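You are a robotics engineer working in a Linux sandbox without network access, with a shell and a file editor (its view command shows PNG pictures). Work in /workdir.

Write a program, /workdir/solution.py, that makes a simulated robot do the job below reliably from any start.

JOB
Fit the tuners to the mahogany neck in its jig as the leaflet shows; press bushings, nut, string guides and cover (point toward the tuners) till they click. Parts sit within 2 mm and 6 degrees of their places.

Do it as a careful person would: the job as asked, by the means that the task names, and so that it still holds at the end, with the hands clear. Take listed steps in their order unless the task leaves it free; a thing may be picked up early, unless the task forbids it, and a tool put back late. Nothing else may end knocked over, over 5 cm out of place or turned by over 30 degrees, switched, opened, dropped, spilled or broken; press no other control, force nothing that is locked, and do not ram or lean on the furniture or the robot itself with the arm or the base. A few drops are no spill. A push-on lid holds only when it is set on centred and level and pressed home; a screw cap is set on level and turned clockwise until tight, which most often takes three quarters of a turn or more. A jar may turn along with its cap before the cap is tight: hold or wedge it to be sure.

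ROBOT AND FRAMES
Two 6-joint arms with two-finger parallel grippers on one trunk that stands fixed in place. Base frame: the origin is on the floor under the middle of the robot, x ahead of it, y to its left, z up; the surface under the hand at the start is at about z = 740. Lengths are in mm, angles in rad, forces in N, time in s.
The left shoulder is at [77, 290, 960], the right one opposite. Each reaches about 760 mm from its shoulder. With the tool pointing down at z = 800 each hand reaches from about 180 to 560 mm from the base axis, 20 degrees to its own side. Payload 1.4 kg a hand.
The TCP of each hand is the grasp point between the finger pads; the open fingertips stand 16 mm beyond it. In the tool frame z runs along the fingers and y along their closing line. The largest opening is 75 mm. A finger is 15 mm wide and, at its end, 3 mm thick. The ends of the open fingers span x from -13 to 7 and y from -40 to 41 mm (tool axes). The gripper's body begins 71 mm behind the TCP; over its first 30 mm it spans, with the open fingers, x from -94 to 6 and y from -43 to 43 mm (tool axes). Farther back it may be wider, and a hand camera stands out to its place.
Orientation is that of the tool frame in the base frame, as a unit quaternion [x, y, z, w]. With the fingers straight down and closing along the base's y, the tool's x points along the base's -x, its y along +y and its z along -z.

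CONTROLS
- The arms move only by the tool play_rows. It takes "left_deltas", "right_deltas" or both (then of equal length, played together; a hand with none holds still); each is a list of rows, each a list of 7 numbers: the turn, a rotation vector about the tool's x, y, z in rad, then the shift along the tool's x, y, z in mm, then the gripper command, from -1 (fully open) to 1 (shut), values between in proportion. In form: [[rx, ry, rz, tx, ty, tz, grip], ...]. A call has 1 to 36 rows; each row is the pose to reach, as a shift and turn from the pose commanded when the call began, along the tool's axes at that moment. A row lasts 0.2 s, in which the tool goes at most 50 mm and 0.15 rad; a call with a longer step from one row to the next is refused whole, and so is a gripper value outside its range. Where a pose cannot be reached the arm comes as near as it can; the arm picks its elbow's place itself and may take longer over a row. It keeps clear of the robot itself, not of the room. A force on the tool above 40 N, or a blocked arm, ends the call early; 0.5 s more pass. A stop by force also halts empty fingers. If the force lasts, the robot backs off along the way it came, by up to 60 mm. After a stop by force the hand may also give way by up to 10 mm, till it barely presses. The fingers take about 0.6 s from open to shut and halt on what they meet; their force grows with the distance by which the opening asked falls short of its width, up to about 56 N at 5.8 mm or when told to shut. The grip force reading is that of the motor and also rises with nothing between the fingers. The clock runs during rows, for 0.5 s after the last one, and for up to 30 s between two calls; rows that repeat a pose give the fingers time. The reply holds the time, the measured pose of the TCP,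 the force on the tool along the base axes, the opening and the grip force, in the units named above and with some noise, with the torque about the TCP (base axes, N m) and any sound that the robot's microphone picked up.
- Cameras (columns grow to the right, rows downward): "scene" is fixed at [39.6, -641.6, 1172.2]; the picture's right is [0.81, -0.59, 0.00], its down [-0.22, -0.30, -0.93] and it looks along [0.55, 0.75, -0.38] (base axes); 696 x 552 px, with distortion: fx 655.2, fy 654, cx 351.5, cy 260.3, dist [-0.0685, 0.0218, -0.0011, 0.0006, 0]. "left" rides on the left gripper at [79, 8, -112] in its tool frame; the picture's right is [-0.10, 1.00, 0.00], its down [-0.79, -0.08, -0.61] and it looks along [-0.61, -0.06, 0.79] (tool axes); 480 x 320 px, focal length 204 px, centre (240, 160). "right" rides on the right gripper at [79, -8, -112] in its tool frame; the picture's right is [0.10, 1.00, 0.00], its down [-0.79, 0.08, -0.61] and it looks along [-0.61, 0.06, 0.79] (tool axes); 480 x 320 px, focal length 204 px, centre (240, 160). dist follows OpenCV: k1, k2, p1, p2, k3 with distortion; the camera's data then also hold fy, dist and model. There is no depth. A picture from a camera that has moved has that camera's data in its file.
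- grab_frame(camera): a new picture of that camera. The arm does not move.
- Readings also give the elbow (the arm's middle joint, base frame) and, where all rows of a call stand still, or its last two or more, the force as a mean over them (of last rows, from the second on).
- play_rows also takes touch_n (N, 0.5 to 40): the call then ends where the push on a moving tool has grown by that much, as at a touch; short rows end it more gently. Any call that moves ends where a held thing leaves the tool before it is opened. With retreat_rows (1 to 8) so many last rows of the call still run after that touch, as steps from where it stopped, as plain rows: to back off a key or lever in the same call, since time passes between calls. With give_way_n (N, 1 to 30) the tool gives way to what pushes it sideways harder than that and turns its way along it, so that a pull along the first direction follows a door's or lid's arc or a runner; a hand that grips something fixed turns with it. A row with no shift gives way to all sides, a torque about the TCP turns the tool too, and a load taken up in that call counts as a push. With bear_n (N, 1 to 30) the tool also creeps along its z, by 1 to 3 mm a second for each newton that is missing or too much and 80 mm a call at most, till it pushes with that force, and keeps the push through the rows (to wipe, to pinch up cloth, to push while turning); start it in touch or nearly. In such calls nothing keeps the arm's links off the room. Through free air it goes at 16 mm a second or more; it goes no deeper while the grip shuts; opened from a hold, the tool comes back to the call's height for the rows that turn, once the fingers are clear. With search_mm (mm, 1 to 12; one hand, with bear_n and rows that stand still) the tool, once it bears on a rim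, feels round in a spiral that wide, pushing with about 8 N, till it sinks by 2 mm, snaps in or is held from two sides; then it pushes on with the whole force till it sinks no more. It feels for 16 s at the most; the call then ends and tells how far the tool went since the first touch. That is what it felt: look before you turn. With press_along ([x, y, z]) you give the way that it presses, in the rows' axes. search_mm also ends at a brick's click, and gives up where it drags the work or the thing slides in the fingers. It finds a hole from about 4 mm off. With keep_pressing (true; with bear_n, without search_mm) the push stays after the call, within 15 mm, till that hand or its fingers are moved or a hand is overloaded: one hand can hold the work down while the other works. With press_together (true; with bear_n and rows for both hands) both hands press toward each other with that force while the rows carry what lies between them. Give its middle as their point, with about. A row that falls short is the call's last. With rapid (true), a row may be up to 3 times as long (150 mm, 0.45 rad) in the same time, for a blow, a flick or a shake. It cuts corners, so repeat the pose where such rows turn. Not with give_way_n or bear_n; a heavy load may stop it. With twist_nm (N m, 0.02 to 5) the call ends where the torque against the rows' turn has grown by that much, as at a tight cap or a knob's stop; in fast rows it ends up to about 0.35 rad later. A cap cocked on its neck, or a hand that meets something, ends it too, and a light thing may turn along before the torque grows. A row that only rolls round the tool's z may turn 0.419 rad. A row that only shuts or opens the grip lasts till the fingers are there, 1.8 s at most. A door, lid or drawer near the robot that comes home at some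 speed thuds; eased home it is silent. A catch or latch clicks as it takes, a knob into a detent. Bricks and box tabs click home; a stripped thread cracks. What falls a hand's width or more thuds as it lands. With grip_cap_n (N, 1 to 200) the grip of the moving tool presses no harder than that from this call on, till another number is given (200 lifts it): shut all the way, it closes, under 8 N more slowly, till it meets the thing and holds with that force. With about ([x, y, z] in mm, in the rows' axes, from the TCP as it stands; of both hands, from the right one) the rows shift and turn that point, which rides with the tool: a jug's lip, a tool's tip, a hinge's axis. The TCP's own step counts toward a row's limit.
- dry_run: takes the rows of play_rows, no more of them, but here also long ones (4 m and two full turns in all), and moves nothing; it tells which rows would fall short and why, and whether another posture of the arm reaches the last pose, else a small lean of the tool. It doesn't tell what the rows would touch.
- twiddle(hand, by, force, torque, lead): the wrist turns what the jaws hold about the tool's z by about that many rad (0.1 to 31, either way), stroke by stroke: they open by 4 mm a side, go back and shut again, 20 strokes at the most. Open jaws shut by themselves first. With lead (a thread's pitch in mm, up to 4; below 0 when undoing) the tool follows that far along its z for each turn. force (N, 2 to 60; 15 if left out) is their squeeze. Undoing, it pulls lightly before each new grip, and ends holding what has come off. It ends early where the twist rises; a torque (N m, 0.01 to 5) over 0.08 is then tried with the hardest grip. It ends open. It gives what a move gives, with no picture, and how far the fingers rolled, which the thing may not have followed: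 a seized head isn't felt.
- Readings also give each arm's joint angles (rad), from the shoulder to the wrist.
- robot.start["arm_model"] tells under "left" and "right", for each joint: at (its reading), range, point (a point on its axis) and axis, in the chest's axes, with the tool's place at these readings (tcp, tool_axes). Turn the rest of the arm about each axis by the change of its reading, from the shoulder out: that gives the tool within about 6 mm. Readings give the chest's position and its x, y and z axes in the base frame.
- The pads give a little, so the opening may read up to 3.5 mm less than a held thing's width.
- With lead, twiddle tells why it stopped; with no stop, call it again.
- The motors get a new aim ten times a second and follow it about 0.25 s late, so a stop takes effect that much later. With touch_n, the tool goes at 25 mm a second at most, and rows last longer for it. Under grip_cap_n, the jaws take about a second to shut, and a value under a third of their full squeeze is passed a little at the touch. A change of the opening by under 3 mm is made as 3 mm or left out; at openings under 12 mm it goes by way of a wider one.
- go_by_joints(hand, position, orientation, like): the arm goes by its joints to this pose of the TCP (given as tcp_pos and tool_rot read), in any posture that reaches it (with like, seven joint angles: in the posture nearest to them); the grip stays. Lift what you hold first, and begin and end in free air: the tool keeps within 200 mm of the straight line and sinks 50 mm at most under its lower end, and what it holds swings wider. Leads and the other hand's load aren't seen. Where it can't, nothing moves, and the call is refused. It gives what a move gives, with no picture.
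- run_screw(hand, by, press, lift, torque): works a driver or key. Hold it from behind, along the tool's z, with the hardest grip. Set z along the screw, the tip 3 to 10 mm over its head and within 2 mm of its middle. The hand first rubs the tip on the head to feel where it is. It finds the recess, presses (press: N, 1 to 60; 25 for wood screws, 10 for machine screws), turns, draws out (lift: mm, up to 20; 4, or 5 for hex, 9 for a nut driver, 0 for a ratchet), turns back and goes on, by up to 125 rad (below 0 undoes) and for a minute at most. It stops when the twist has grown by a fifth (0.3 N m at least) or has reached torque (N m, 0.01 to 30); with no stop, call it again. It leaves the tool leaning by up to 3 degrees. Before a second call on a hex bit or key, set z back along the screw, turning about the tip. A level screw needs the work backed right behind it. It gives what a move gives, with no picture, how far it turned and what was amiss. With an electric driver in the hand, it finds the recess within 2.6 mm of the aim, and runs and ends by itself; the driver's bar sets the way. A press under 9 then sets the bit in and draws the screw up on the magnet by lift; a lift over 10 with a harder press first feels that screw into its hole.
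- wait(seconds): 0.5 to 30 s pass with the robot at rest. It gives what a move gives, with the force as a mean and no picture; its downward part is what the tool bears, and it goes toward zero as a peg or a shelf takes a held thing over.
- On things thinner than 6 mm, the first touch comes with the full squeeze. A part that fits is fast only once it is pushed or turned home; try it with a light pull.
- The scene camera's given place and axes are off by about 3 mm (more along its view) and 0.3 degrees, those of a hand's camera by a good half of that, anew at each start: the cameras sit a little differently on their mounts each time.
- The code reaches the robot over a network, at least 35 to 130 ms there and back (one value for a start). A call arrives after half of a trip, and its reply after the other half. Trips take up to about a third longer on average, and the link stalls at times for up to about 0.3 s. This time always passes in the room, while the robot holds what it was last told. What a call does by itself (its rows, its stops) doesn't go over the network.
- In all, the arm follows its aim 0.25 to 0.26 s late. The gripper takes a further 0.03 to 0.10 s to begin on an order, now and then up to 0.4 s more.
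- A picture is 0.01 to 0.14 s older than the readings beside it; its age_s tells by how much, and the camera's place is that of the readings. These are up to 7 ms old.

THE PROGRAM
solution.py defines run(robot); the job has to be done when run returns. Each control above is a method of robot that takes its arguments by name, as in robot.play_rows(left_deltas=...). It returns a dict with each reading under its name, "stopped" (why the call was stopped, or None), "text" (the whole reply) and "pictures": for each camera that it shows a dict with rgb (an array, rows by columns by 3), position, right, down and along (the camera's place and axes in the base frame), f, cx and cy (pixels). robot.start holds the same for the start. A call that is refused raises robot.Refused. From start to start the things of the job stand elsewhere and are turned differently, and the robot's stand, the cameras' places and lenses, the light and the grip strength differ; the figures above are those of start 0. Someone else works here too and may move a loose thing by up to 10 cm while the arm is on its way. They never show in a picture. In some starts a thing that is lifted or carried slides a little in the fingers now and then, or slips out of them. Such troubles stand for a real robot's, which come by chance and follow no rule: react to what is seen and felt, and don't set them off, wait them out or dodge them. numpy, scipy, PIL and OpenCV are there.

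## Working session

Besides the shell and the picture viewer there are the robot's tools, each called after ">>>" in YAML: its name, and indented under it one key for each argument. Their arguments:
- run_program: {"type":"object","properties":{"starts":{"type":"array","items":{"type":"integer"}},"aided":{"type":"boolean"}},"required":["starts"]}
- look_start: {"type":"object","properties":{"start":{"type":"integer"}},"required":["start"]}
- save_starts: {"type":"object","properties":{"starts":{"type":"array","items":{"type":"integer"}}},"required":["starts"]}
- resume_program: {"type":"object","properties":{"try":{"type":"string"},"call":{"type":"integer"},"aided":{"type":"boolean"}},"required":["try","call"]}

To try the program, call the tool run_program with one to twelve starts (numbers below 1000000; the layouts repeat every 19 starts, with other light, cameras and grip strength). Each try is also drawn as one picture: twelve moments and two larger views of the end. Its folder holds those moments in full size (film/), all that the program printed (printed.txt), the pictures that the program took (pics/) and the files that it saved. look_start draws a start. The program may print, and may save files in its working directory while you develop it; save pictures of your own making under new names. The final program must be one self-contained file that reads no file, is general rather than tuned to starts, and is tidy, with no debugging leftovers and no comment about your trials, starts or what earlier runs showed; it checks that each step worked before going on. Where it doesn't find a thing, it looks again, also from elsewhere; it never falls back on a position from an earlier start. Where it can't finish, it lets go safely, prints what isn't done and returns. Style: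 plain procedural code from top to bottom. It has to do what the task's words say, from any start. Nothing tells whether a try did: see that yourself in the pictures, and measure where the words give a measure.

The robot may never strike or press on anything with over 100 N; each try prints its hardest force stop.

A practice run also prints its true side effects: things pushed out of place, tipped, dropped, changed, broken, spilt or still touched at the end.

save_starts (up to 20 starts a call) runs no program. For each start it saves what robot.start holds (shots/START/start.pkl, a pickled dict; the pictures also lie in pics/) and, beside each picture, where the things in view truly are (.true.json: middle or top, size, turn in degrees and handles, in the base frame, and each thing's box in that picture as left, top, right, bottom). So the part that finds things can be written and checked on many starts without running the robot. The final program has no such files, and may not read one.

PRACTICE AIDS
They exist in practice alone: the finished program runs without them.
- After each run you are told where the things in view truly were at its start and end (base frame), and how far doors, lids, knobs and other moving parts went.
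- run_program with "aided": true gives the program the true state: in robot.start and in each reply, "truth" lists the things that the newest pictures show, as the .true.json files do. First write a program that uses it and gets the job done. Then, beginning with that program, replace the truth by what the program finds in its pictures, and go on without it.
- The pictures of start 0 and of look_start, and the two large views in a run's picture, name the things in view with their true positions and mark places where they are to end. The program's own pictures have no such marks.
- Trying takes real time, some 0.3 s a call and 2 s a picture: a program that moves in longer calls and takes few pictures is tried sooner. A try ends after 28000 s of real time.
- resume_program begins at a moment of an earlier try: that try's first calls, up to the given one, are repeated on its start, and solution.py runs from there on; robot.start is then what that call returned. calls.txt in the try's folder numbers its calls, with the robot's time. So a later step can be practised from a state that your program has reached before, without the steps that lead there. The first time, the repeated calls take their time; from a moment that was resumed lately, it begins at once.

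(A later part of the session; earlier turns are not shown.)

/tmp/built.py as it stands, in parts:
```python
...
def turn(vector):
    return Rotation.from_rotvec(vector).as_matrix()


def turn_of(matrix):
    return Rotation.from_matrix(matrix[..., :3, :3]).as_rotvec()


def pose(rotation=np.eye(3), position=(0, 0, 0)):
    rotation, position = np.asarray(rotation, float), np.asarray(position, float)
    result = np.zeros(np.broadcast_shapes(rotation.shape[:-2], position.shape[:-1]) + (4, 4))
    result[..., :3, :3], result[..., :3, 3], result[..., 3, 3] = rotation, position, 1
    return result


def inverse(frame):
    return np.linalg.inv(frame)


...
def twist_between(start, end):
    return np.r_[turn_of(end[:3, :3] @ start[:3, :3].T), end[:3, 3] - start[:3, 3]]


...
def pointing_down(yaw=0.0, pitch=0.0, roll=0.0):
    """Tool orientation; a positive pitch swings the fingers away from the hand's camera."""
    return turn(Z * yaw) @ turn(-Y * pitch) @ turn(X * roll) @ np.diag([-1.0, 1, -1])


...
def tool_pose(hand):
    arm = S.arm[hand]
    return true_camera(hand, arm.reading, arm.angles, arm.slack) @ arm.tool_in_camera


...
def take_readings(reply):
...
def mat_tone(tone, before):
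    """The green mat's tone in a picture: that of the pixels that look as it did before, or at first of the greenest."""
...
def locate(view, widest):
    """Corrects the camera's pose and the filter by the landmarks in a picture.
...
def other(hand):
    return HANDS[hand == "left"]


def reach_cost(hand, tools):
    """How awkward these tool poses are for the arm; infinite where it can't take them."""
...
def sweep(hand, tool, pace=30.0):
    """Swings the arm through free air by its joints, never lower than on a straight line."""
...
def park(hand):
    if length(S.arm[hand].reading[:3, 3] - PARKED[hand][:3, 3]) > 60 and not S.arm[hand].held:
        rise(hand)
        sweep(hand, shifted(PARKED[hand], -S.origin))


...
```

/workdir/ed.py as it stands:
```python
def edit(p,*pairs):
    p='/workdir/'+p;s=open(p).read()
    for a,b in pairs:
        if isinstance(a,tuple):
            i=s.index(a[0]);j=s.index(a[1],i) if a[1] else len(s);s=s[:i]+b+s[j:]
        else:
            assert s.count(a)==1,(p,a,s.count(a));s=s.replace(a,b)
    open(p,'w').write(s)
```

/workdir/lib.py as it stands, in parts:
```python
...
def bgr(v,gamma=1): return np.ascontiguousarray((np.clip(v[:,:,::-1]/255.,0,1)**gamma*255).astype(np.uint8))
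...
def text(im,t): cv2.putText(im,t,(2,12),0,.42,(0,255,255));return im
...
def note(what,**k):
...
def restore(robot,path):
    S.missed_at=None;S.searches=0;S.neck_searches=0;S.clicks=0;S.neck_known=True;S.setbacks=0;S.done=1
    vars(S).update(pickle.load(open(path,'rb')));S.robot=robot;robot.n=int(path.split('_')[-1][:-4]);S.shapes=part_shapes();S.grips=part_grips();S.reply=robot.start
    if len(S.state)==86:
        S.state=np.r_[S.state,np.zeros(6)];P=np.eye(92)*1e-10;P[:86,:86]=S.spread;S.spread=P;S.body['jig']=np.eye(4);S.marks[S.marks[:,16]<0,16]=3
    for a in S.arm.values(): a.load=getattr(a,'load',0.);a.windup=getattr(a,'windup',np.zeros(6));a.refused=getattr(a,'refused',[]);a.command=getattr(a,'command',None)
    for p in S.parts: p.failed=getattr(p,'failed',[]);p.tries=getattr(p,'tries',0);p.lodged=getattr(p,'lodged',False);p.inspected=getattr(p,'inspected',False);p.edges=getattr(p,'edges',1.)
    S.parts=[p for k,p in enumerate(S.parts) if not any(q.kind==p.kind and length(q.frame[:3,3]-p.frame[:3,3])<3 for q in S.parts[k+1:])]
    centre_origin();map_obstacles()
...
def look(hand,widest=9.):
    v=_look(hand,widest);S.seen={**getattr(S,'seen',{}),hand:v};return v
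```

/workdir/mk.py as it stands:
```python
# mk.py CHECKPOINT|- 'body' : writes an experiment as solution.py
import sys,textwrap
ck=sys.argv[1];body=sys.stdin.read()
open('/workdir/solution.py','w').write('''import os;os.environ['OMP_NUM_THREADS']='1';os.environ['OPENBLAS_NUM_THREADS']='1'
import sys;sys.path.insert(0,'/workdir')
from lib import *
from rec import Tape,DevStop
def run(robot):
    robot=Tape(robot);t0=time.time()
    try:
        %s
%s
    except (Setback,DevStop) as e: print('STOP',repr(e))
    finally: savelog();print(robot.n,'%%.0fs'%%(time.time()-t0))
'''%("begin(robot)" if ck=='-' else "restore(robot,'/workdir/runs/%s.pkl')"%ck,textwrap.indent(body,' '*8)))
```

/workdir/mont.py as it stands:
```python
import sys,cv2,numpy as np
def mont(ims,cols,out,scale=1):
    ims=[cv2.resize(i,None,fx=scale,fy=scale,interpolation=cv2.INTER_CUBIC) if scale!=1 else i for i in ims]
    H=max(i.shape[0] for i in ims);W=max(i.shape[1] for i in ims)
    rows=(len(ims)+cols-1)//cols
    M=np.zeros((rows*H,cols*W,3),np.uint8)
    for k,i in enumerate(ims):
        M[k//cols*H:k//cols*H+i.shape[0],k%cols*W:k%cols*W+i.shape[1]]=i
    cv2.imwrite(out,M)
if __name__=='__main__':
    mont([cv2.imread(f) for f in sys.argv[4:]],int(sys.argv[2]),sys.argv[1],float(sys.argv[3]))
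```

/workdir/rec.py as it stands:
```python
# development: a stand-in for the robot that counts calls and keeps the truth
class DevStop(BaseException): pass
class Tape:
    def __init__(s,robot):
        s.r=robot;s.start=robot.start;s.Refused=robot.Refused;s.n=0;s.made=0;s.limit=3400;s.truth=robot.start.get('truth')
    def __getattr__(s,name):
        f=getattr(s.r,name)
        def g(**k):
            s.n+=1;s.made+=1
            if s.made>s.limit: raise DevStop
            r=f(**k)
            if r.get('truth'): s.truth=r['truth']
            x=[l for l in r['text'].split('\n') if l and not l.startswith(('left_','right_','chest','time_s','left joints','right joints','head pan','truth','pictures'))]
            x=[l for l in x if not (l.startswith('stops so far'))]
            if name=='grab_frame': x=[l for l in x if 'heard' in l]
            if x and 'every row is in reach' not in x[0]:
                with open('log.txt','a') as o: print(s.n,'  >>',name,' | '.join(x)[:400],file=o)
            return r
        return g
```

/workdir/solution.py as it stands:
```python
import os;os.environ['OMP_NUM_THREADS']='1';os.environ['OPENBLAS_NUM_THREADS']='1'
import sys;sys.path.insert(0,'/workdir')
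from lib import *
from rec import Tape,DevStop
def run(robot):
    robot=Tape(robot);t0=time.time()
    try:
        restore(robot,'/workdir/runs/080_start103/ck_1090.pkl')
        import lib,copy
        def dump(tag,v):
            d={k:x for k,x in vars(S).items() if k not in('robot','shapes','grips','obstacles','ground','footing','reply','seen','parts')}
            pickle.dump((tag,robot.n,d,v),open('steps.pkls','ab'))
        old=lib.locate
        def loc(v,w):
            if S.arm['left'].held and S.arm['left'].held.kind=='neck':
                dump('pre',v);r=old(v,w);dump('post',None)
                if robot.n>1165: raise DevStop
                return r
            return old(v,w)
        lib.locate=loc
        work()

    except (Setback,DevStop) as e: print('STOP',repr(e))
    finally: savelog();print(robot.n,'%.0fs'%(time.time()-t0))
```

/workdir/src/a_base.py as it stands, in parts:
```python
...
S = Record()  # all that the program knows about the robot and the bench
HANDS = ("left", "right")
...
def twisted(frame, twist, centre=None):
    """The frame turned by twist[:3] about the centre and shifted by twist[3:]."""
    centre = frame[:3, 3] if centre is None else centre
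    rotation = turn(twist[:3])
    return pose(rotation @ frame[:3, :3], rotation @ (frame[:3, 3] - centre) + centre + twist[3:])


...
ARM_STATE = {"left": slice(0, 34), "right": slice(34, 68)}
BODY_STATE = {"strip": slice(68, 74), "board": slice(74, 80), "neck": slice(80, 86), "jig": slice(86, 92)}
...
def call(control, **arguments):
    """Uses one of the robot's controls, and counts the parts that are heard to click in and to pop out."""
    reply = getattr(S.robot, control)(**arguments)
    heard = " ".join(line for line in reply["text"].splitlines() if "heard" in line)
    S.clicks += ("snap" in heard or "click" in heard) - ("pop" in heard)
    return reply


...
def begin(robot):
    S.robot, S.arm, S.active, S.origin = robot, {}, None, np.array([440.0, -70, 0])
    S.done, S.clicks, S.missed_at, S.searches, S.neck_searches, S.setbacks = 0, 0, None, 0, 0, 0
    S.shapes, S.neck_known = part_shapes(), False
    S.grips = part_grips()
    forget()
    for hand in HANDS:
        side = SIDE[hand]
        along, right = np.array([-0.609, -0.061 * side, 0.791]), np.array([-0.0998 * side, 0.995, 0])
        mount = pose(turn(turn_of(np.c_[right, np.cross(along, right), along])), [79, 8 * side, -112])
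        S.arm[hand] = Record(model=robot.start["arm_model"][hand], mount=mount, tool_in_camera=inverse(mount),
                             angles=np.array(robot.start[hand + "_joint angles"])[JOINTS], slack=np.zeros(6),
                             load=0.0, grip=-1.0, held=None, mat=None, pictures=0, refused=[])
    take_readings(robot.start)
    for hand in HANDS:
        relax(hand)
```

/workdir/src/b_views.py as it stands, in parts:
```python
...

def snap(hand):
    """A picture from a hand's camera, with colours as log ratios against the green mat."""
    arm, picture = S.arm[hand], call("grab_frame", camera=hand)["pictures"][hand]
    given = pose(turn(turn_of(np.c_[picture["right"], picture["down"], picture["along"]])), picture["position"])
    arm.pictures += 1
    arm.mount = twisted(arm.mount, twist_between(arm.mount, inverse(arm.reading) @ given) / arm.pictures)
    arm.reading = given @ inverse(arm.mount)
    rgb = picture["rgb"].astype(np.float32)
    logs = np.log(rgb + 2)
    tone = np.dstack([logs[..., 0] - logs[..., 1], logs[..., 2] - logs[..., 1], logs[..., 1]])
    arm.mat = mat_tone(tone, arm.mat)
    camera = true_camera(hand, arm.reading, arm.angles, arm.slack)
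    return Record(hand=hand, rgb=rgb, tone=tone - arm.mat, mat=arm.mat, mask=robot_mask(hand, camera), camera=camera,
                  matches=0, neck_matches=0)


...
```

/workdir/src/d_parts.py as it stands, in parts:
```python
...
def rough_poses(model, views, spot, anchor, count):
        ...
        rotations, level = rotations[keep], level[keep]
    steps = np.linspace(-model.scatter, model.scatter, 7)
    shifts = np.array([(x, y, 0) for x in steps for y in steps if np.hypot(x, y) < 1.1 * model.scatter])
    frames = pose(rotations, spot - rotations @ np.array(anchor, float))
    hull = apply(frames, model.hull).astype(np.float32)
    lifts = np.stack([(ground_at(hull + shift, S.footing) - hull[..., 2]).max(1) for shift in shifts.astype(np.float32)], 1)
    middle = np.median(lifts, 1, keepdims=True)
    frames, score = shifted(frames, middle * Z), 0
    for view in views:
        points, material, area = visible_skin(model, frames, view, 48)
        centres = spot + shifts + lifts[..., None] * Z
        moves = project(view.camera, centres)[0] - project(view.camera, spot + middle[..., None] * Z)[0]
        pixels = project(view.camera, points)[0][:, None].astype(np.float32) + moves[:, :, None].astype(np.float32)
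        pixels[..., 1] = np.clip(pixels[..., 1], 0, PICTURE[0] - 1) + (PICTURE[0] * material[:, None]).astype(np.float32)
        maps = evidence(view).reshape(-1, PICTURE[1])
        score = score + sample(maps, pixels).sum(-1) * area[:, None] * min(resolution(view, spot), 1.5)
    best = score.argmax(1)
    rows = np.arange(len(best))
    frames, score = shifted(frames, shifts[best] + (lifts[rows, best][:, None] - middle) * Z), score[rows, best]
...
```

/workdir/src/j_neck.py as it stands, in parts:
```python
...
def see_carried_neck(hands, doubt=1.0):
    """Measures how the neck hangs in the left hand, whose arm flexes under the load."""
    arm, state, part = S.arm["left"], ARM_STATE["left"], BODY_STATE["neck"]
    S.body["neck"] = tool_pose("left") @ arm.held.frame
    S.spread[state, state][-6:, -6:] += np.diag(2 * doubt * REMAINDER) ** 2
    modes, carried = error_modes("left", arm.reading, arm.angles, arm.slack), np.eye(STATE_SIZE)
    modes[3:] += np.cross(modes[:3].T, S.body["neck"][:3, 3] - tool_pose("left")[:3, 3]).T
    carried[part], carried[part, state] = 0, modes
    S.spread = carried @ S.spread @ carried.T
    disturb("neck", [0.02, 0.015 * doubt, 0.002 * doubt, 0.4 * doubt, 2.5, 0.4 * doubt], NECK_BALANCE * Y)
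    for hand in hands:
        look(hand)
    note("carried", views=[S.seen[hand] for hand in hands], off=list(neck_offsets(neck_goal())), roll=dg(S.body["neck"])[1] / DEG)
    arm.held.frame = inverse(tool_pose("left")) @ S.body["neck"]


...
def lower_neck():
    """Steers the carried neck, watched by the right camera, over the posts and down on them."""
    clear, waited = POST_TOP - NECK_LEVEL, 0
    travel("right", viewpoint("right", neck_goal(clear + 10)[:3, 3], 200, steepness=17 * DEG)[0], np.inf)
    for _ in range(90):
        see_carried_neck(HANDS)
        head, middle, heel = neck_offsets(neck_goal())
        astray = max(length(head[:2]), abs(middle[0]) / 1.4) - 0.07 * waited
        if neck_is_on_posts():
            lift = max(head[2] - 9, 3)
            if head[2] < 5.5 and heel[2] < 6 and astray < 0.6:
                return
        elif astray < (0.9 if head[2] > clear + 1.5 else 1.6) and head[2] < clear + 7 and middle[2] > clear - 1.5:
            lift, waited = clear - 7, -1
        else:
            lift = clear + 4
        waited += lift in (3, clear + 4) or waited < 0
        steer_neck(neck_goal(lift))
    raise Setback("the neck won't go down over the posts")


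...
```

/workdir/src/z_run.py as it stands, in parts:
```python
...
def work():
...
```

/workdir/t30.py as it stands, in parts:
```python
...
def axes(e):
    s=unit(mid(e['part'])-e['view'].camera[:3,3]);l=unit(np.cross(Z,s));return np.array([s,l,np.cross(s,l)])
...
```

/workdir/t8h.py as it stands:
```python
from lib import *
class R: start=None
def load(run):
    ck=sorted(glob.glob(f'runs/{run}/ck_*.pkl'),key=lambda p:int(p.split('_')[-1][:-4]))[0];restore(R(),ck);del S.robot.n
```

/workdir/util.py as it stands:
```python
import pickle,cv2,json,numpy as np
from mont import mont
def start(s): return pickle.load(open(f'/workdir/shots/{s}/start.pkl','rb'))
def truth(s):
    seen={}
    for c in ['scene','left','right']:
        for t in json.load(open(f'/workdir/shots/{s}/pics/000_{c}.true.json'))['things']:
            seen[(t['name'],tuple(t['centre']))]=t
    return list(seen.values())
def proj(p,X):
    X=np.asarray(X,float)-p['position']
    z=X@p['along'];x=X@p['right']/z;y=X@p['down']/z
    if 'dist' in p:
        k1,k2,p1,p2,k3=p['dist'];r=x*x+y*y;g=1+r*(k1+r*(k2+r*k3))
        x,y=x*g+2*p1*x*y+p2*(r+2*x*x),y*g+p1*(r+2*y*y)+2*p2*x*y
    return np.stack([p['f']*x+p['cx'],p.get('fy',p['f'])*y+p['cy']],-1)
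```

```bash
cd /workdir && cat > t79.py <<'E'
from t8h import *
np.set_printoptions(linewidth=200,suppress=True,precision=2)
load('080_start103')
def steps(run='081_start103'):
    f=open(f'runs/{run}/steps.pkls','rb')
    while True:
        try: yield pickle.load(f)
        except EOFError: return
K=np.array([57.3]*3+[1]*3)
if __name__=='__main__':
  first=None
  for tag,n,d,v in steps():
    vars(S).update(d)
    inh=inverse(tool_pose('left'))@S.body['neck']@pose(position=(0,255,26))
    first=inh if first is None else first
    r=inverse(first)@inh
    if n<1150: print(n,tag,v.hand[0] if v else ' ','inhand',np.r_[turn_of(r)*57.3,r[:3,3]],'neck',turn_of(S.body['neck'])*57.3,'sd',np.sqrt(np.diag(S.spread)[BODY_STATE['neck']])*K)
E
python t79.py
```

```text
1119 pre l inhand [ 0. -0. -0.  0. -0.  0.] neck [ 0.06  0.07 -0.56] sd [1.34 2.67 0.78 4.57 3.72 6.68]
1119 post   inhand [ 0.23 -0.19  0.04  0.03  0.09 -0.08] neck [ 0.17 -0.08 -0.48] sd [0.4  1.15 0.3  1.39 2.18 2.5 ]
1121 pre l inhand [ 0.5  -0.16  0.01 -1.07 -0.02  0.18] neck [ 0.36 -0.14 -0.49] sd [1.27 1.82 0.56 3.22 3.76 6.18]
1121 post   inhand [ 0.18  0.59  0.07  0.04 -0.06  0.04] neck [ 0.14  0.62 -0.49] sd [0.39 1.01 0.29 1.31 2.29 2.45]
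1123 pre l inhand [ 0.28  0.52 -0.   -0.89 -0.05  0.09] neck [ 0.25  1.63 -0.47] sd [1.26 1.81 0.55 3.17 3.58 6.09]
1123 post   inhand [ 0.15  1.06  0.06  0.1  -0.06  0.04] neck [ 0.15  2.15 -0.39] sd [0.37 0.99 0.27 1.22 2.1  2.21]
1125 pre l inhand [ 0.2   1.1   0.03 -0.73 -0.02  0.41] neck [ 0.3  -0.25 -0.54] sd [1.25 1.8  0.54 3.14 3.43 5.98]
1125 post   inhand [ 0.05  1.43  0.09  0.05 -0.15  0.18] neck [ 0.26 -0.01 -0.49] sd [0.37 0.98 0.25 1.2  1.94 2.03]
1127 pre l inhand [ 0.27  1.47  0.08 -1.07 -0.26  0.62] neck [0.25 0.14 0.14] sd [1.24 1.79 0.53 3.11 3.17 5.9 ]
1127 post   inhand [-0.07  1.85  0.14 -0.07 -0.27  0.35] neck [0.01 0.57 0.22] sd [0.45 1.05 0.26 1.23 1.77 2.61]
1130 pre l inhand [ 0.14  1.87  0.16 -1.29 -0.38  0.77] neck [0.23 0.6  0.22] sd [1.2  0.95 0.31 1.75 3.17 5.59]
1130 post   inhand [-0.4   2.53  0.19 -0.37 -0.6   0.8 ] neck [-0.3   1.33  0.23] sd [0.37 0.72 0.18 0.92 1.76 2.26]
1131 pre r inhand [-0.4   2.53  0.19 -0.37 -0.6   0.8 ] neck [-0.3   1.33  0.23] sd [0.37 0.72 0.18 0.92 1.76 2.26]
1131 post   inhand [-0.25  1.92  0.15 -0.39 -0.52  0.72] neck [-0.06  0.61  0.12] sd [0.16 0.47 0.09 0.44 0.41 0.64]
1133 pre l inhand [-0.16  1.99  0.21 -1.06 -0.75  0.76] neck [-0.04  0.38  0.05] sd [1.17 0.91 0.27 1.59 2.69 5.36]
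1133 post   inhand [-0.4   2.45  0.23 -0.4  -0.6   0.77] neck [-0.28  0.84  0.15] sd [0.36 0.68 0.17 0.84 1.   2.  ]
1134 pre r inhand [-0.4   2.45  0.23 -0.4  -0.6   0.77] neck [-0.28  0.84  0.15] sd [0.36 0.68 0.17 0.84 1.   2.  ]
1134 post   inhand [-0.27  1.69  0.2  -0.45 -0.53  0.68] neck [-0.07  0.07  0.06] sd [0.16 0.44 0.09 0.43 0.38 0.63]
1136 pre l inhand [-0.1   1.79  0.13 -1.43 -0.66  0.69] neck [0.09 0.06 0.04] sd [1.18 0.91 0.27 1.57 2.69 5.35]
1136 post   inhand [-0.4   2.64  0.17 -0.32 -0.61  0.77] neck [-0.23  0.91  0.07] sd [0.33 0.66 0.17 0.78 0.98 1.82]
1137 pre r inhand [-0.4   2.64  0.17 -0.32 -0.61  0.77] neck [-0.23  0.91  0.07] sd [0.33 0.66 0.17 0.78 0.98 1.82]
1137 post   inhand [-0.32  1.87  0.15 -0.38 -0.57  0.72] neck [-0.11  0.09  0.01] sd [0.16 0.44 0.09 0.43 0.36 0.62]
1139 pre l inhand [-0.15  1.94  0.19 -1.13 -0.45  1.32] neck [ 0.36  0.21 -0.03] sd [1.18 0.9  0.27 1.56 2.68 5.34]
1139 post   inhand [-0.51  2.36  0.2  -0.57 -0.89  1.16] neck [-0.02  0.68  0.  ] sd [0.38 0.69 0.18 0.85 1.02 1.98]
1140 pre r inhand [-0.51  2.36  0.2  -0.57 -0.89  1.16] neck [-0.02  0.68  0.  ] sd [0.38 0.69 0.18 0.85 1.02 1.98]
1140 post   inhand [-0.31  1.75  0.21 -0.58 -0.77  1.02] neck [ 0.23  0.09 -0.01] sd [0.17 0.47 0.09 0.44 0.39 0.66]
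1142 pre l inhand [-0.09  1.83  0.18 -1.16 -1.04  1.27] neck [ 0.35 -0.01  0.22] sd [1.18 0.91 0.28 1.58 2.69 5.35]
1142 post   inhand [-0.44  2.18  0.19 -0.72 -0.88  1.11] neck [-0.08  0.33  0.19] sd [0.39 0.7  0.19 0.85 1.04 1.87]
1143 pre r inhand [-0.44  2.18  0.19 -0.72 -0.88  1.11] neck [-0.08  0.33  0.19] sd [0.39 0.7  0.19 0.85 1.04 1.87]
1143 post   inhand [-0.19  1.74  0.2  -0.67 -0.77  0.96] neck [ 0.26 -0.09  0.15] sd [0.16 0.47 0.09 0.43 0.38 0.67]
1145 pre l inhand [-0.04  1.71  0.15 -1.52 -0.81  0.88] neck [ 0.25 -0.11 -0.01] sd [1.18 0.9  0.28 1.59 2.69 5.34]
1145 post   inhand [-0.4   2.58  0.18 -0.48 -0.69  0.85] neck [-0.16  0.64  0.09] sd [0.32 0.64 0.16 0.7  1.03 1.56]
1146 pre r inhand [-0.4   2.58  0.18 -0.48 -0.69  0.85] neck [-0.16  0.64  0.09] sd [0.32 0.64 0.16 0.7  1.03 1.56]
1146 post   inhand [-0.18  2.28  0.16 -0.43 -0.57  0.7 ] neck [0.17 0.31 0.  ] sd [0.16 0.51 0.09 0.43 0.42 0.74]
1148 pre l inhand [-0.08  2.26  0.13 -1.23 -0.78  1.01] neck [ 0.15  0.28 -0.02] sd [1.17 0.9  0.27 1.57 2.69 5.32]
1148 post   inhand [-0.49  2.8   0.16 -0.51 -0.77  0.96] neck [-0.32  0.85  0.02] sd [0.34 0.65 0.17 0.73 1.03 1.61]
1149 pre r inhand [-0.49  2.8   0.16 -0.51 -0.77  0.96] neck [-0.32  0.85  0.02] sd [0.34 0.65 0.17 0.73 1.03 1.61]
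1149 post   inhand [-0.27  2.58  0.14 -0.44 -0.66  0.84] neck [-0.    0.62 -0.05] sd [0.17 0.54 0.1  0.45 0.44 0.8 ]
```

```bash
cd /workdir && sed -n '/^def call/,/^def /p' src/a_base.py; cat > t80.py <<'E'
from t8h import *
np.set_printoptions(linewidth=200,suppress=True,precision=2)
for run in ('080_start103','080_start108','080_start136','080_start111','080_start139'):
  cks=sorted(glob.glob(f'runs/{run}/ck_*.pkl'),key=lambda p:int(p.split('_')[-1][:-4]))
  for ck in cks[0],cks[min(7,len(cks)-1)],cks[-1]:
    d=pickle.load(open(ck,'rb'));print(ck[5:],*[(a.pictures,a.mount[:3,3]) for a in d['arm'].values()])
  import json
  for h in HANDS:
    j=json.load(open(f'runs/{run}/pics/000_{h}.json'))
E
python t80.py; grep -n "grab_frame" runs/080_start103/calls.txt | sed -n 300,302p | cut -c1-300
```

```text
def call(control, **arguments):
    """Uses one of the robot's controls, and counts the parts that are heard to click in and to pop out."""
    reply = getattr(S.robot, control)(**arguments)
    heard = " ".join(line for line in reply["text"].splitlines() if "heard" in line)
    S.clicks += ("snap" in heard or "click" in heard) - ("pop" in heard)
    return reply


def take_readings(reply):
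080_start103/ck_83.pkl (12, array([  78.68,    8.2 , -112.21])) (13, array([  79.3 ,   -7.87, -111.99]))
080_start103/ck_1090.pkl (44, array([  78.73,    8.11, -112.13])) (125, array([  79.23,   -7.62, -111.97]))
080_start103/ck_1090.pkl (44, array([  78.73,    8.11, -112.13])) (125, array([  79.23,   -7.62, -111.97]))
080_start108/ck_84.pkl (12, array([  78.58,    7.87, -111.99])) (13, array([  79.24,   -7.56, -112.24]))
080_start108/ck_490.pkl (16, array([  78.63,    7.85, -111.93])) (52, array([  79.24,   -7.56, -112.15]))
080_start108/ck_1781.pkl (127, array([  78.76,    7.74, -111.97])) (110, array([  79.24,   -7.56, -112.13]))
080_start136/ck_84.pkl (12, array([  78.41,    7.68, -111.82])) (13, array([  79.24,   -7.46, -112.  ]))
080_start136/ck_411.pkl (13, array([  78.37,    7.71, -111.85])) (55, array([  79.15,   -7.55, -112.03]))
080_start136/ck_1925.pkl (147, array([  78.74,    7.69, -111.93])) (112, array([  79.14,   -7.52, -112.07]))
080_start111/ck_88.pkl (13, array([  79.44,    8.12, -112.47])) (13, array([  79.15,   -7.8 , -111.83]))
080_start111/ck_446.pkl (13, array([  79.44,    8.12, -112.47])) (56, array([  79.2 ,   -7.82, -112.  ]))
080_start111/ck_2299.pkl (128, array([  79.11,    8.07, -112.36])) (159, array([  79.19,   -7.87, -112.08]))
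080_start139/ck_200.pkl (12, array([  79.73,    7.81, -112.35])) (71, array([  79.06,   -8.03, -111.97]))
080_start139/ck_717.pkl (14, array([  79.7 ,    7.72, -112.39])) (119, array([  79.09,   -7.99, -111.95]))
080_start139/ck_2635.pkl (174, array([  79.4 ,    7.76, -112.35])) (214, array([  79.08,   -7.96, -111.97]))
1389:1389 1651.6 s grab_frame
1390:1390 1651.8 s grab_frame
1392:1392 1653.0 s grab_frame
```

```bash
cd /workdir && python mk.py 080_start103/ck_1090 <<'E'
import lib
np.set_printoptions(linewidth=200,suppress=True,precision=2)
K=np.array([57.3]*3+[1]*3)
def rd(r,h): return pose(Rotation.from_quat(r[h+"_tool_rot"]).as_matrix(), r[h+"_tcp_pos"])
def cmp(a,b):
    r=inverse(a)@b;return np.r_[turn_of(r)*57.3,r[:3,3]]
old=lib.call;cnt=[0]
def call2(c,**k):
    r=old(c,**k)
    if c=='grab_frame' and k['camera']=='left':
        p=r['pictures']['left'];g=pose(turn(turn_of(np.c_[p["right"], p["down"], p["along"]])), p["position"])
        if not cnt[0]: print([x for x in r.keys()]);print(r['text'][:300])
        cnt[0]+=1
        a=S.arm['left']
        print(robot.n,'w',a.width,'pic-last',cmp(a.reading,g@inverse(a.mount)),'grab-last',cmp(a.reading,rd(r,'left')) if 'left_tcp_pos' in r else None)
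        if robot.n>1140: raise DevStop
    return r
lib.call=call2
work()
E
```

```text
(no output)
```

>>> resume_program:
  try: "runs/080_start103"
  call: 1090
  aided: true

```text
start 103: the program ran to its end; ended at 1455 s after 52 calls; force stops 0; side effects: tn neck is still touched; picture: runs/082_start103/film.png
truly, at the start (base frame, mm): mahogany neck middle [520.0, 231.0, 777.0], turned -91.0 degrees; bass side tuner middle [242.0, -202.0, 762.0], turned 14.0 degrees; bass side tuner middle [330.0, -279.0, 767.0], turned -101.0 degrees; bass side tuner middle [550.0, -129.0, 758.0], turned -74.0 degrees; treble side tuner middle [323.0, -180.0, 767.0], turned 8.0 degrees; treble side tuner middle [408.0, -267.0, 767.0], turned 46.0 degrees; treble side tuner middle [519.0, -284.0, 767.0], turned -175.0 degrees; tuner bushing middle [273.0, 174.0, 753.0], turned 101.0 degrees; tuner bushing middle [278.0, -17.0, 753.0], turned 31.0 degrees; tuner bushing middle [268.0, 140.0, 753.0], turned -176.0 degrees; tuner bushing middle [238.0, 100.0, 753.0], turned -116.0 degrees; tuner bushing middle [253.0, -92.0, 746.0], turned 68.0 degrees; tuner bushing middle [238.0, 243.0, 753.0], turned -8.0 degrees; bone nut middle [235.0, 412.0, 751.0], turned 159.0 degrees; truss rod cover middle [287.0, 221.0, 751.0], turned 172.0 degrees; string guide middle [258.0, 275.0, 758.0], turned -90.0 degrees
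truly, at the end (base frame, mm): mahogany neck middle [394.0, 222.0, 793.0], turned -90.0 degrees; bass side tuner middle [428.0, 21.0, 777.0], turned -89.0 degrees; bass side tuner middle [428.0, -19.0, 777.0], turned -89.0 degrees; bass side tuner middle [428.0, -60.0, 777.0], turned -90.0 degrees; treble side tuner middle [357.0, -59.0, 777.0], turned 89.0 degrees; treble side tuner middle [357.0, -19.0, 777.0], turned 90.0 degrees; treble side tuner middle [356.0, 21.0, 777.0], turned 90.0 degrees; tuner bushing middle [273.0, 174.0, 753.0], turned 101.0 degrees; tuner bushing middle [278.0, -17.0, 753.0], turned 31.0 degrees; tuner bushing middle [268.0, 140.0, 753.0], turned -176.0 degrees; tuner bushing middle [238.0, 100.0, 753.0], turned -116.0 degrees; tuner bushing middle [253.0, -92.0, 746.0], turned 68.0 degrees; tuner bushing middle [238.0, 243.0, 753.0], turned -8.0 degrees; bone nut middle [235.0, 412.0, 751.0], turned 159.0 degrees; truss rod cover middle [287.0, 221.0, 751.0], turned 173.0 degrees; string guide middle [258.0, 275.0, 758.0], turned -90.0 degrees
['stopped', 'text', 'taken', 'truth', 'pictures']
taken
1101 w 20.0 pic-last [ 0.03 -0.15  0.06  0.24  0.44  0.51] grab-last None
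1106 w 20.0 pic-last [ 0.08 -0.04 -0.03 -0.32  0.07  0.2 ] grab-last None
1111 w 20.0 pic-last [ 0.06  0.04 -0.06 -0.19 -0.26  0.38] grab-last None
1115 w 65.5 pic-last [ 0.12  0.16 -0.05 -0.26 -0.75  0.61] grab-last None
1122 w 47.1 pic-last [-0.01  0.13 -0.04 -0.14 -1.1   0.28] grab-last None
1124 w 47.1 pic-last [ 0.02  0.1  -0.04  0.06 -0.9   0.31] grab-last None
1126 w 47.1 pic-last [ 0.04  0.26 -0.05  0.14 -1.08  0.38] grab-last None
1128 w 47.1 pic-last [ 0.17  0.03  0.09 -0.2  -0.84 -0.44] grab-last None
1130 w 47.1 pic-last [ 0.07  0.19  0.    0.04 -1.02  0.41] grab-last None
1133 w 47.1 pic-last [ 0.05  0.17 -0.13  0.11 -1.13  0.29] grab-last None
1136 w 47.1 pic-last [ 0.05  0.15  0.02  0.12 -0.4   0.28] grab-last None
1139 w 47.1 pic-last [ 0.06  0.24 -0.04  0.08 -0.95  0.22] grab-last None
1142 w 47.1 pic-last [ 0.06  0.18 -0.03  0.11 -1.12  0.26] grab-last None
STOP DevStop()
1142 33s
```

```bash
cd /workdir && python mk.py 080_start103/ck_1090 <<'E'
import lib
np.set_printoptions(linewidth=200,suppress=True,precision=2)
def rd(r,h): return pose(Rotation.from_quat(r[h+"_tool_rot"]).as_matrix(), r[h+"_tcp_pos"])
def cmp(a,b):
    r=inverse(a)@b;return np.r_[turn_of(r)*57.3,r[:3,3]]
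def pic(r):
    p=r['pictures']['left'];return pose(turn(turn_of(np.c_[p["right"], p["down"], p["along"]])), p["position"])@inverse(S.arm['left'].mount)
old=lib.call;cnt=[0]
def call2(c,**k):
    r=old(c,**k)
    if c=='grab_frame' and k['camera']=='left':
        a=S.arm['left'];w=old('wait',seconds=0.5);r2=old(c,**k)
        print(robot.n,a.width,'pic',cmp(a.reading,pic(r)),'wait',cmp(a.reading,rd(w,'left')),'pic2',cmp(a.reading,pic(r2)))
        if robot.n>1150: raise DevStop
    return r
lib.call=call2
work()
E
```

```text
(no output)
```

>>> resume_program:
  try: "runs/080_start103"
  call: 1090
  aided: true

```text
start 103: the program ran to its end; ended at 1462 s after 63 calls; force stops 0; side effects: tn neck is still touched; picture: runs/083_start103/film.png
truly, at the start (base frame, mm): mahogany neck middle [520.0, 231.0, 777.0], turned -91.0 degrees; bass side tuner middle [242.0, -202.0, 762.0], turned 14.0 degrees; bass side tuner middle [330.0, -279.0, 767.0], turned -101.0 degrees; bass side tuner middle [550.0, -129.0, 758.0], turned -74.0 degrees; treble side tuner middle [323.0, -180.0, 767.0], turned 8.0 degrees; treble side tuner middle [408.0, -267.0, 767.0], turned 46.0 degrees; treble side tuner middle [519.0, -284.0, 767.0], turned -175.0 degrees; tuner bushing middle [273.0, 174.0, 753.0], turned 101.0 degrees; tuner bushing middle [278.0, -17.0, 753.0], turned 31.0 degrees; tuner bushing middle [268.0, 140.0, 753.0], turned -176.0 degrees; tuner bushing middle [238.0, 100.0, 753.0], turned -116.0 degrees; tuner bushing middle [253.0, -92.0, 746.0], turned 68.0 degrees; tuner bushing middle [238.0, 243.0, 753.0], turned -8.0 degrees; bone nut middle [235.0, 412.0, 751.0], turned 159.0 degrees; truss rod cover middle [287.0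, 221.0, 751.0], turned 172.0 degrees; string guide middle [258.0, 275.0, 758.0], turned -90.0 degrees
truly, at the end (base frame, mm): mahogany neck middle [389.0, 221.0, 825.0], turned -90.0 degrees; treble side tuner middle [357.0, -59.0, 777.0], turned 89.0 degrees; treble side tuner middle [357.0, -19.0, 777.0], turned 90.0 degrees; treble side tuner middle [356.0, 21.0, 777.0], turned 90.0 degrees; tuner bushing middle [273.0, 174.0, 753.0], turned 101.0 degrees; tuner bushing middle [278.0, -17.0, 753.0], turned 31.0 degrees; tuner bushing middle [268.0, 140.0, 753.0], turned -176.0 degrees; tuner bushing middle [238.0, 100.0, 753.0], turned -116.0 degrees; tuner bushing middle [253.0, -92.0, 746.0], turned 68.0 degrees; tuner bushing middle [238.0, 243.0, 753.0], turned -8.0 degrees; bone nut middle [235.0, 412.0, 751.0], turned 159.0 degrees; truss rod cover middle [287.0, 221.0, 751.0], turned 173.0 degrees; string guide middle [258.0, 275.0, 758.0], turned -90.0 degrees; string guide middle [303.0, 311.0, 744.0], turned -3.0 degrees; neck jig middle [392.0, 222.0, 755.0], turned -90.0 degrees; neck cradle middle [520.0, 231.0, 752.0], turned -91.0 degrees
1103 20.0 pic [-0.07 -0.04 -0.01  0.18  0.35 -0.28] wait [-0.    0.   -0.    0.2   0.14 -0.  ] pic2 [-0.08 -0.01 -0.02  0.39  0.45 -0.22]
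1110 20.0 pic [-0.11  0.15  0.08  0.8  -0.1   1.63] wait [-0.09  0.12  0.13  1.26 -0.55  1.57] pic2 [-0.08  0.16  0.09  0.92 -0.18  1.61]
1117 20.0 pic [ 0.13  0.01 -0.04 -0.69 -0.24  0.28] wait [-0.    0.   -0.    0.07 -0.09  0.08] pic2 [ 0.13  0.03 -0.03 -0.48 -0.32  0.37]
1123 65.5 pic [-0.03  0.32 -0.06 -0.38 -1.01  0.58] wait [-0.08  0.08  0.   -0.34  0.22  0.63] pic2 [-0.07  0.29 -0.08 -0.5  -0.88  1.04]
1132 47.1 pic [ 0.13  0.21 -0.1  -0.1  -0.98  0.38] wait [ 0.   -0.   -0.   -0.01 -0.1  -0.1 ] pic2 [ 0.13  0.2  -0.11 -0.11 -0.96  0.47]
1136 47.1 pic [ 0.06  0.1  -0.13  0.39 -0.68  0.2 ] wait [-0.01 -0.   -0.16 -0.1  -0.    0.01] pic2 [ 0.06  0.11 -0.13  0.3  -0.68  0.21]
1140 47.1 pic [ 0.01  0.13 -0.02  0.26 -0.92  0.21] wait [ 0.08 -0.08 -0.    0.28 -0.22 -1.23] pic2 [ 0.14  0.14 -0.01  0.27 -1.22 -0.8 ]
1144 47.1 pic [ 0.13  0.19  0.   -0.13 -0.95  0.24] wait [ 0.08  0.08 -0.01  0.01  0.11  0.09] pic2 [ 0.12  0.19  0.01 -0.13 -0.95  0.24]
1148 47.1 pic [ 0.06  0.12 -0.08  0.02 -0.7   0.22] wait [-0.    0.    0.    0.    0.21  0.08] pic2 [ 0.05  0.12 -0.07  0.13 -0.69  0.31]
1153 47.1 pic [ 0.04  0.11 -0.05  0.09 -0.81  0.11] wait [-0.    0.    0.    0.11  0.11  0.08] pic2 [ 0.04  0.11 -0.04  0.1  -0.8   0.2 ]
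STOP DevStop()
1153 34s
```

```bash
cd /workdir && python mk.py - <<'E'
def rd(r,h): return pose(Rotation.from_quat(r[h+"_tool_rot"]).as_matrix(), r[h+"_tcp_pos"])
def pic(r,h):
    p=r['pictures'][h];return pose(turn(turn_of(np.c_[p["right"], p["down"], p["along"]])), p["position"])
data=[(h,rd(robot.start,h),pic(robot.start,h)) for h in HANDS];rg=np.random.default_rng(1)
S.neck_known=False
for h in HANDS:
    park(other(h))
    for k in range(14):
        t=pose(pointing_down(rg.uniform(-1.6,1.6),rg.uniform(-.2,.5)),np.array([rg.uniform(300,520),SIDE[h]*rg.uniform(0,350),rg.uniform(880,950)])-S.origin)
        if reach_cost(h,t[None])[0]>5: continue
        try: sweep(h,t)
        except Setback as e: print(e);continue
        w=robot.wait(seconds=1.5);take_readings(w)
        data.append((h,rd(w,h),pic(robot.grab_frame(camera=h),h)))
pickle.dump(data,open('pairs.pkl','wb'))
E
```

```text
(no output)
```

>>> run_program:
  starts: [103,139]
  aided: true

```text
start 103: the program ran to its end; ended at 124 s after 70 calls; force stops 0; side effects: none; picture: runs/084_start103/film.png
truly, at the start (base frame, mm): mahogany neck middle [520.0, 231.0, 777.0], turned -91.0 degrees; bass side tuner middle [242.0, -202.0, 762.0], turned 14.0 degrees; bass side tuner middle [330.0, -279.0, 767.0], turned -101.0 degrees; bass side tuner middle [550.0, -129.0, 758.0], turned -74.0 degrees; treble side tuner middle [323.0, -180.0, 767.0], turned 8.0 degrees; treble side tuner middle [408.0, -267.0, 767.0], turned 46.0 degrees; treble side tuner middle [519.0, -284.0, 767.0], turned -175.0 degrees; tuner bushing middle [273.0, 174.0, 753.0], turned 101.0 degrees; tuner bushing middle [278.0, -17.0, 753.0], turned 31.0 degrees; tuner bushing middle [268.0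, 140.0, 753.0], turned -176.0 degrees; tuner bushing middle [238.0, 100.0, 753.0], turned -116.0 degrees; tuner bushing middle [253.0, -92.0, 746.0], turned 68.0 degrees; tuner bushing middle [238.0, 243.0, 753.0], turned -8.0 degrees; bone nut middle [235.0, 412.0, 751.0], turned 159.0 degrees; truss rod cover middle [287.0, 221.0, 751.0], turned 172.0 degrees; string guide middle [258.0, 275.0, 758.0], turned -90.0 degrees
truly, at the end (base frame, mm): mahogany neck middle [520.0, 231.0, 777.0], turned -91.0 degrees; bass side tuner middle [242.0, -202.0, 762.0], turned 14.0 degrees; bass side tuner middle [330.0, -279.0, 767.0], turned -101.0 degrees; bass side tuner middle [550.0, -129.0, 758.0], turned -74.0 degrees; treble side tuner middle [323.0, -180.0, 767.0], turned 8.0 degrees; treble side tuner middle [408.0, -267.0, 767.0], turned 46.0 degrees; treble side tuner middle [519.0, -284.0, 767.0], turned -175.0 degrees; tuner bushing middle [273.0, 174.0, 753.0], turned 101.0 degrees; tuner bushing middle [278.0, -17.0, 753.0], turned 31.0 degrees; tuner bushing middle [268.0, 140.0, 753.0], turned -176.0 degrees; tuner bushing middle [238.0, 100.0, 753.0], turned -116.0 degrees; tuner bushing middle [253.0, -92.0, 746.0], turned 68.0 degrees; tuner bushing middle [238.0, 243.0, 753.0], turned -8.0 degrees; bone nut middle [235.0, 412.0, 751.0], turned 159.0 degrees; truss rod cover middle [287.0, 221.0, 751.0], turned 172.0 degrees; string guide middle [258.0, 275.0, 758.0], turned -90.0 degrees
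70 45s

start 139: the program ran to its end; ended at 118 s after 70 calls; force stops 0; side effects: none; picture: runs/084_start139/film.png
truly, at the start (base frame, mm): mahogany neck middle [637.0, 225.0, 777.0], turned -88.0 degrees; bass side tuner middle [367.0, -136.0, 767.0], turned -55.0 degrees; bass side tuner middle [428.0, -150.0, 767.0], turned -5.0 degrees; bass side tuner middle [655.0, -163.0, 758.0], turned 1.0 degrees; treble side tuner middle [420.0, -268.0, 767.0], turned -87.0 degrees; treble side tuner middle [494.0, -230.0, 767.0], turned 107.0 degrees; treble side tuner middle [577.0, -268.0, 767.0], turned -101.0 degrees; tuner bushing middle [362.0, 175.0, 753.0], turned -90.0 degrees; tuner bushing middle [362.0, 127.0, 753.0], turned -90.0 degrees; tuner bushing middle [392.0, 245.0, 746.0], turned 68.0 degrees; tuner bushing middle [330.0, 45.0, 746.0], turned 157.0 degrees; tuner bushing middle [352.0, 96.0, 753.0], turned 174.0 degrees; tuner bushing middle [380.0, 42.0, 753.0], turned -178.0 degrees; bone nut middle [326.0, 418.0, 745.0], turned 178.0 degrees; truss rod cover middle [396.0, 319.0, 749.0], turned -7.0 degrees; string guide middle [397.0, 157.0, 744.0], turned -73.0 degrees
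truly, at the end (base frame, mm): mahogany neck middle [637.0, 225.0, 777.0], turned -88.0 degrees; bass side tuner middle [367.0, -136.0, 767.0], turned -55.0 degrees; bass side tuner middle [428.0, -150.0, 767.0], turned -5.0 degrees; bass side tuner middle [655.0, -163.0, 758.0], turned 1.0 degrees; treble side tuner middle [420.0, -268.0, 767.0], turned -87.0 degrees; treble side tuner middle [494.0, -230.0, 767.0], turned 107.0 degrees; treble side tuner middle [577.0, -268.0, 767.0], turned -101.0 degrees; tuner bushing middle [362.0, 175.0, 753.0], turned -90.0 degrees; tuner bushing middle [362.0, 127.0, 753.0], turned -90.0 degrees; tuner bushing middle [392.0, 245.0, 746.0], turned 68.0 degrees; tuner bushing middle [330.0, 45.0, 746.0], turned 157.0 degrees; tuner bushing middle [352.0, 96.0, 753.0], turned 174.0 degrees; tuner bushing middle [380.0, 42.0, 753.0], turned -178.0 degrees; bone nut middle [326.0, 418.0, 745.0], turned 178.0 degrees; truss rod cover middle [396.0, 319.0, 749.0], turned -7.0 degrees; string guide middle [397.0, 157.0, 744.0], turned -73.0 degrees
70 46s
```

```bash
cd /workdir && cat > t81.py <<'E'
from lib import *
np.set_printoptions(linewidth=200,suppress=True,precision=2)
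for d in sorted(glob.glob('runs/084*')):
    data=pickle.load(open(d+'/pairs.pkl','rb'))
    for h in HANDS:
        side=SIDE[h];along,right=np.array([-0.609,-0.061*side,0.791]),np.array([-0.0998*side,0.995,0])
        mount=pose(turn(turn_of(np.c_[right,np.cross(along,right),along])),[79,8*side,-112])
        D=[(r,twist_between(r@mount,g)) for hh,r,g in data if hh==h]
        for name,sl,k in (('rot',slice(0,3),57.3),('pos',slice(3,6),1)):
            b=np.concatenate([t[sl] for r,t in D])*k
            for model in ('tool','base','both'):
                A=np.vstack([np.hstack([r[:3,:3]]*(model!='base')+[np.eye(3)]*(model!='tool')) for r,t in D])
                x=np.linalg.lstsq(A,b,rcond=None)[0];print(d[-3:],h,len(D),name,model,x,'rms %.3f'%np.std(b-A@x))
E
python t81.py
```

```text
103 left 13 rot tool [ 0.07 -0.08 -0.11] rms 0.063
103 left 13 rot base [-0.08 -0.12  0.1 ] rms 0.052
103 left 13 rot both [-0.01 -0.01 -0.17 -0.07 -0.12 -0.07] rms 0.047
103 left 13 pos tool [-0.51  0.08 -0.08] rms 0.347
103 left 13 pos base [0.58 0.38 0.1 ] rms 0.258
103 left 13 pos both [-0.12 -0.26 -0.92  0.55  0.57 -0.81] rms 0.203
103 right 11 rot tool [ 0.04 -0.09  0.15] rms 0.061
103 right 11 rot base [-0.08 -0.09 -0.15] rms 0.050
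103 right 11 rot both [ 0.04  0.01  0.23 -0.07 -0.11  0.08] rms 0.046
103 right 11 pos tool [ 0.18  0.09 -0.02] rms 0.189
103 right 11 pos base [-0.19  0.09 -0.02] rms 0.189
103 right 11 pos both [-0.05  0.18 -0.64 -0.23 -0.03 -0.65] rms 0.164
139 left 13 rot tool [ 0.02  0.02 -0.15] rms 0.038
139 left 13 rot base [-0.04  0.02  0.14] rms 0.046
139 left 13 rot both [ 0.01 -0.01 -0.19 -0.01  0.03 -0.04] rms 0.036
139 left 13 pos tool [ 0.53  0.06 -0.21] rms 0.391
139 left 13 pos base [-0.79  0.07  0.09] rms 0.242
139 left 13 pos both [-0.19 -0.3  -0.75 -0.9   0.27 -0.66] rms 0.184
139 right 11 rot tool [0.   0.02 0.12] rms 0.047
139 right 11 rot base [ 0.01  0.03 -0.12] rms 0.047
139 right 11 rot both [-0.03 -0.    0.07 -0.02  0.04 -0.05] rms 0.043
139 right 11 pos tool [-0.17  0.1   0.09] rms 0.225
139 right 11 pos base [ 0.27 -0.12 -0.09] rms 0.184
139 right 11 pos both [ 0.06  0.22 -0.4   0.27 -0.3  -0.48] rms 0.154
```

```bash
cd /workdir && python - <<'E'
from ed import edit
edit('src/b_views.py',
('''def snap(hand):
    """A picture from a hand's camera, with colours as log ratios against the green mat."""
    arm, picture = S.arm[hand], call("grab_frame", camera=hand)["pictures"][hand]
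    given = pose(turn(turn_of(np.c_[picture["right"], picture["down"], picture["along"]])), picture["position"])
    arm.pictures += 1
    arm.mount = twisted(arm.mount, twist_between(arm.mount, inverse(arm.reading) @ given) / arm.pictures)
    arm.reading = given @ inverse(arm.mount)
''','''def read_camera(arm, picture):
    """Brings the tool's reading up to date by the camera's, less what the two usually differ by in tool and base axes."""
    given = pose(turn(turn_of(np.c_[picture["right"], picture["down"], picture["along"]])), picture["position"])
    basis, gap = np.c_[arm.reading[:3, :3], np.eye(3)], twist_between(arm.reading @ arm.mount, given)
    arm.gaps = 0.97 * arm.gaps + basis.T @ np.c_[basis, gap[:3], gap[3:]]
    usual = basis @ np.linalg.solve(arm.gaps[:, :6] + 0.2 * np.eye(6), arm.gaps[:, 6:])
    arm.reading = twisted(given, -usual.T.ravel()) @ inverse(arm.mount)


def snap(hand):
    """A picture from a hand's camera, with colours as log ratios against the green mat."""
    arm, picture = S.arm[hand], call("grab_frame", camera=hand)["pictures"][hand]
    read_camera(arm, picture)
'''))
edit('src/a_base.py',('mat=None, pictures=0,','mat=None, gaps=np.zeros((6, 8)),'))
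edit('src/j_neck.py',
('''    arm, state, part = S.arm["left"], ARM_STATE["left"], BODY_STATE["neck"]
''','''    arm, state, part = S.arm["left"], ARM_STATE["left"], BODY_STATE["neck"]
    views = [snap(hand) for hand in hands]
'''),
('0.015 * doubt, 0.002 * doubt','0.005 * doubt**2, 0.002 * doubt'),
('''    for hand in hands:
        look(hand)
    note("carried", views=[S.seen[hand] for hand in hands],''','''    for view in views:
        locate(view, 9.0)
    note("carried", views=views,'''),
('- 0.07 * waited','- 0.1 * waited'))
edit('lib.py',("a.load=getattr(a,'load',0.);","a.load=getattr(a,'load',0.);a.gaps=getattr(a,'gaps',np.zeros((6,8)));"))
E
grep -n "pictures" src/*.py | grep -v '"""' ; sed -n '/^def twisted/,/^def apply/p;/^def twist_between/,/^def /p' src/a_base.py | head -24; sed -n '/^def mat_tone/,/^def /p' src/b_views.py; ls runs/080_start139/pics | head -30 | tr '\n' ' '
```

```text
src/b_views.py:3:# ---------------------------------------------------------------- pictures
src/b_views.py:114:    arm, picture = S.arm[hand], call("grab_frame", camera=hand)["pictures"][hand]
src/d_parts.py:153:# ---------------------------------------------------------------- finding parts in pictures
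def twisted(frame, twist, centre=None):
    """The frame turned by twist[:3] about the centre and shifted by twist[3:]."""
    centre = frame[:3, 3] if centre is None else centre
    rotation = turn(twist[:3])
    return pose(rotation @ frame[:3, :3], rotation @ (frame[:3, 3] - centre) + centre + twist[3:])


def twist_between(start, end):
def twist_between(start, end):
    return np.r_[turn_of(end[:3, :3] @ start[:3, :3].T), end[:3, 3] - start[:3, 3]]
    return np.r_[turn_of(end[:3, :3] @ start[:3, :3].T), end[:3, 3] - start[:3, 3]]




def length(vectors):
def length(vectors):
    return np.sqrt(np.sum(np.square(vectors), axis=-1))


def unit(vectors):
    return vectors / (length(vectors)[..., None] + 1e-12)


def mat_tone(tone, before):
    """The green mat's tone in a picture: that of the pixels that look as it did before, or at first of the greenest."""
    tones = cv2.GaussianBlur(tone, (0, 0), 1.5)[::2, ::2].reshape(-1, 3)
    tones = tones[tones[:, 2] > 3.5]
    if before is None:
        before = np.median(tones[np.argsort(tones[:, 0] + tones[:, 1])[:3000]], 0)
    alike = length(tones[:, :2] - before[:2]) < 0.08
    return np.median(tones[alike], 0) if alike.sum() > 600 else before


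def read_camera(arm, picture):
000_left.json 000_left.png 000_right.json 000_right.png 000_scene.json 000_scene.png 004_right.json 004_right.png 006_right.json 006_right.png 008_right.json 008_right.png 011_right.json 011_right.png 013_right.json 013_right.png 015_right.json 015_right.png 018_right.json 018_right.png 020_right.json 020_right.png 022_right.json 022_right.png 024_right.json 024_right.png 027_right.json 027_right.png 029_right.json 029_right.png 
```

```bash
cd /workdir && cat > t82.py <<'E'
from t8h import *
import json
run=sys.argv[1];load(run);ims=[];mat=None
for n in sys.argv[2:]:
    f=glob.glob(f'runs/{run}/pics/{n}_*.png')[0];rgb=cv2.imread(f)[...,::-1].astype(np.float32);j=json.load(open(f[:-4]+'.json'))
    logs=np.log(rgb+2);tone=np.dstack([logs[...,0]-logs[...,1],logs[...,2]-logs[...,1],logs[...,1]]);mat=mat_tone(tone,mat);tone-=mat
    blue=(tone[...,1]>.35)&(tone[...,2]>-1.1)&(tone[...,0]<.05)
    ims+=[text(bgr(rgb.astype(np.uint8),1),n),cv2.cvtColor(blue.astype(np.uint8)*255,cv2.COLOR_GRAY2BGR)]
    b=tone[(tone[...,1]>.2)&(tone[...,0]<.1)&(tone[...,2]>-1.1)];print(n,mat.round(2),len(b),np.percentile(b,[10,50,90],axis=0).round(2).tolist())
mont(ims,2,'v/a.png')
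E
python t82.py 080_start139 004 006; grep -n "" runs/080_start139/log.txt | head -8 | cut -c1-200
```

```text
004 [-0.21 -0.22  4.77] 2613 [[-0.22, 0.57, -0.49], [-0.17, 0.6, -0.06], [-0.09, 0.65, 0.05]]
006 [-0.21 -0.23  4.76] 4238 [[-0.18, 0.56, -0.41], [-0.14, 0.59, -0.04], [-0.06, 0.63, 0.09]]
1:25 setback trouble=the nest wasn't found
2:47 setback trouble=the nest wasn't found
3:69 setback trouble=the nest wasn't found
4:91 setback trouble=the nest wasn't found
5:113 setback trouble=the nest wasn't found
6:200 survey views=m381/0,m287/0,m312/0,m218/0,m135/0,m85/0,m127/0,m285/0,m214/0,m105/0,m46/0,m90/0,m135/0,m318/0,m279/0,m192/0 found=<cover [-99.  338.1 745.2] t31 c0.80 e0.60>,<nut [-165.4  435.8  7
7:200 checkpoint name=finding the things
8:212 inspect views=m156/19,m393/111 part=<far tuner [ -68.  -146.9  749.3] t0 c0.88 e0.48> found=<far tuner [ -67.9 -147.1  749.2] t0 c0.83 e0.46>
```

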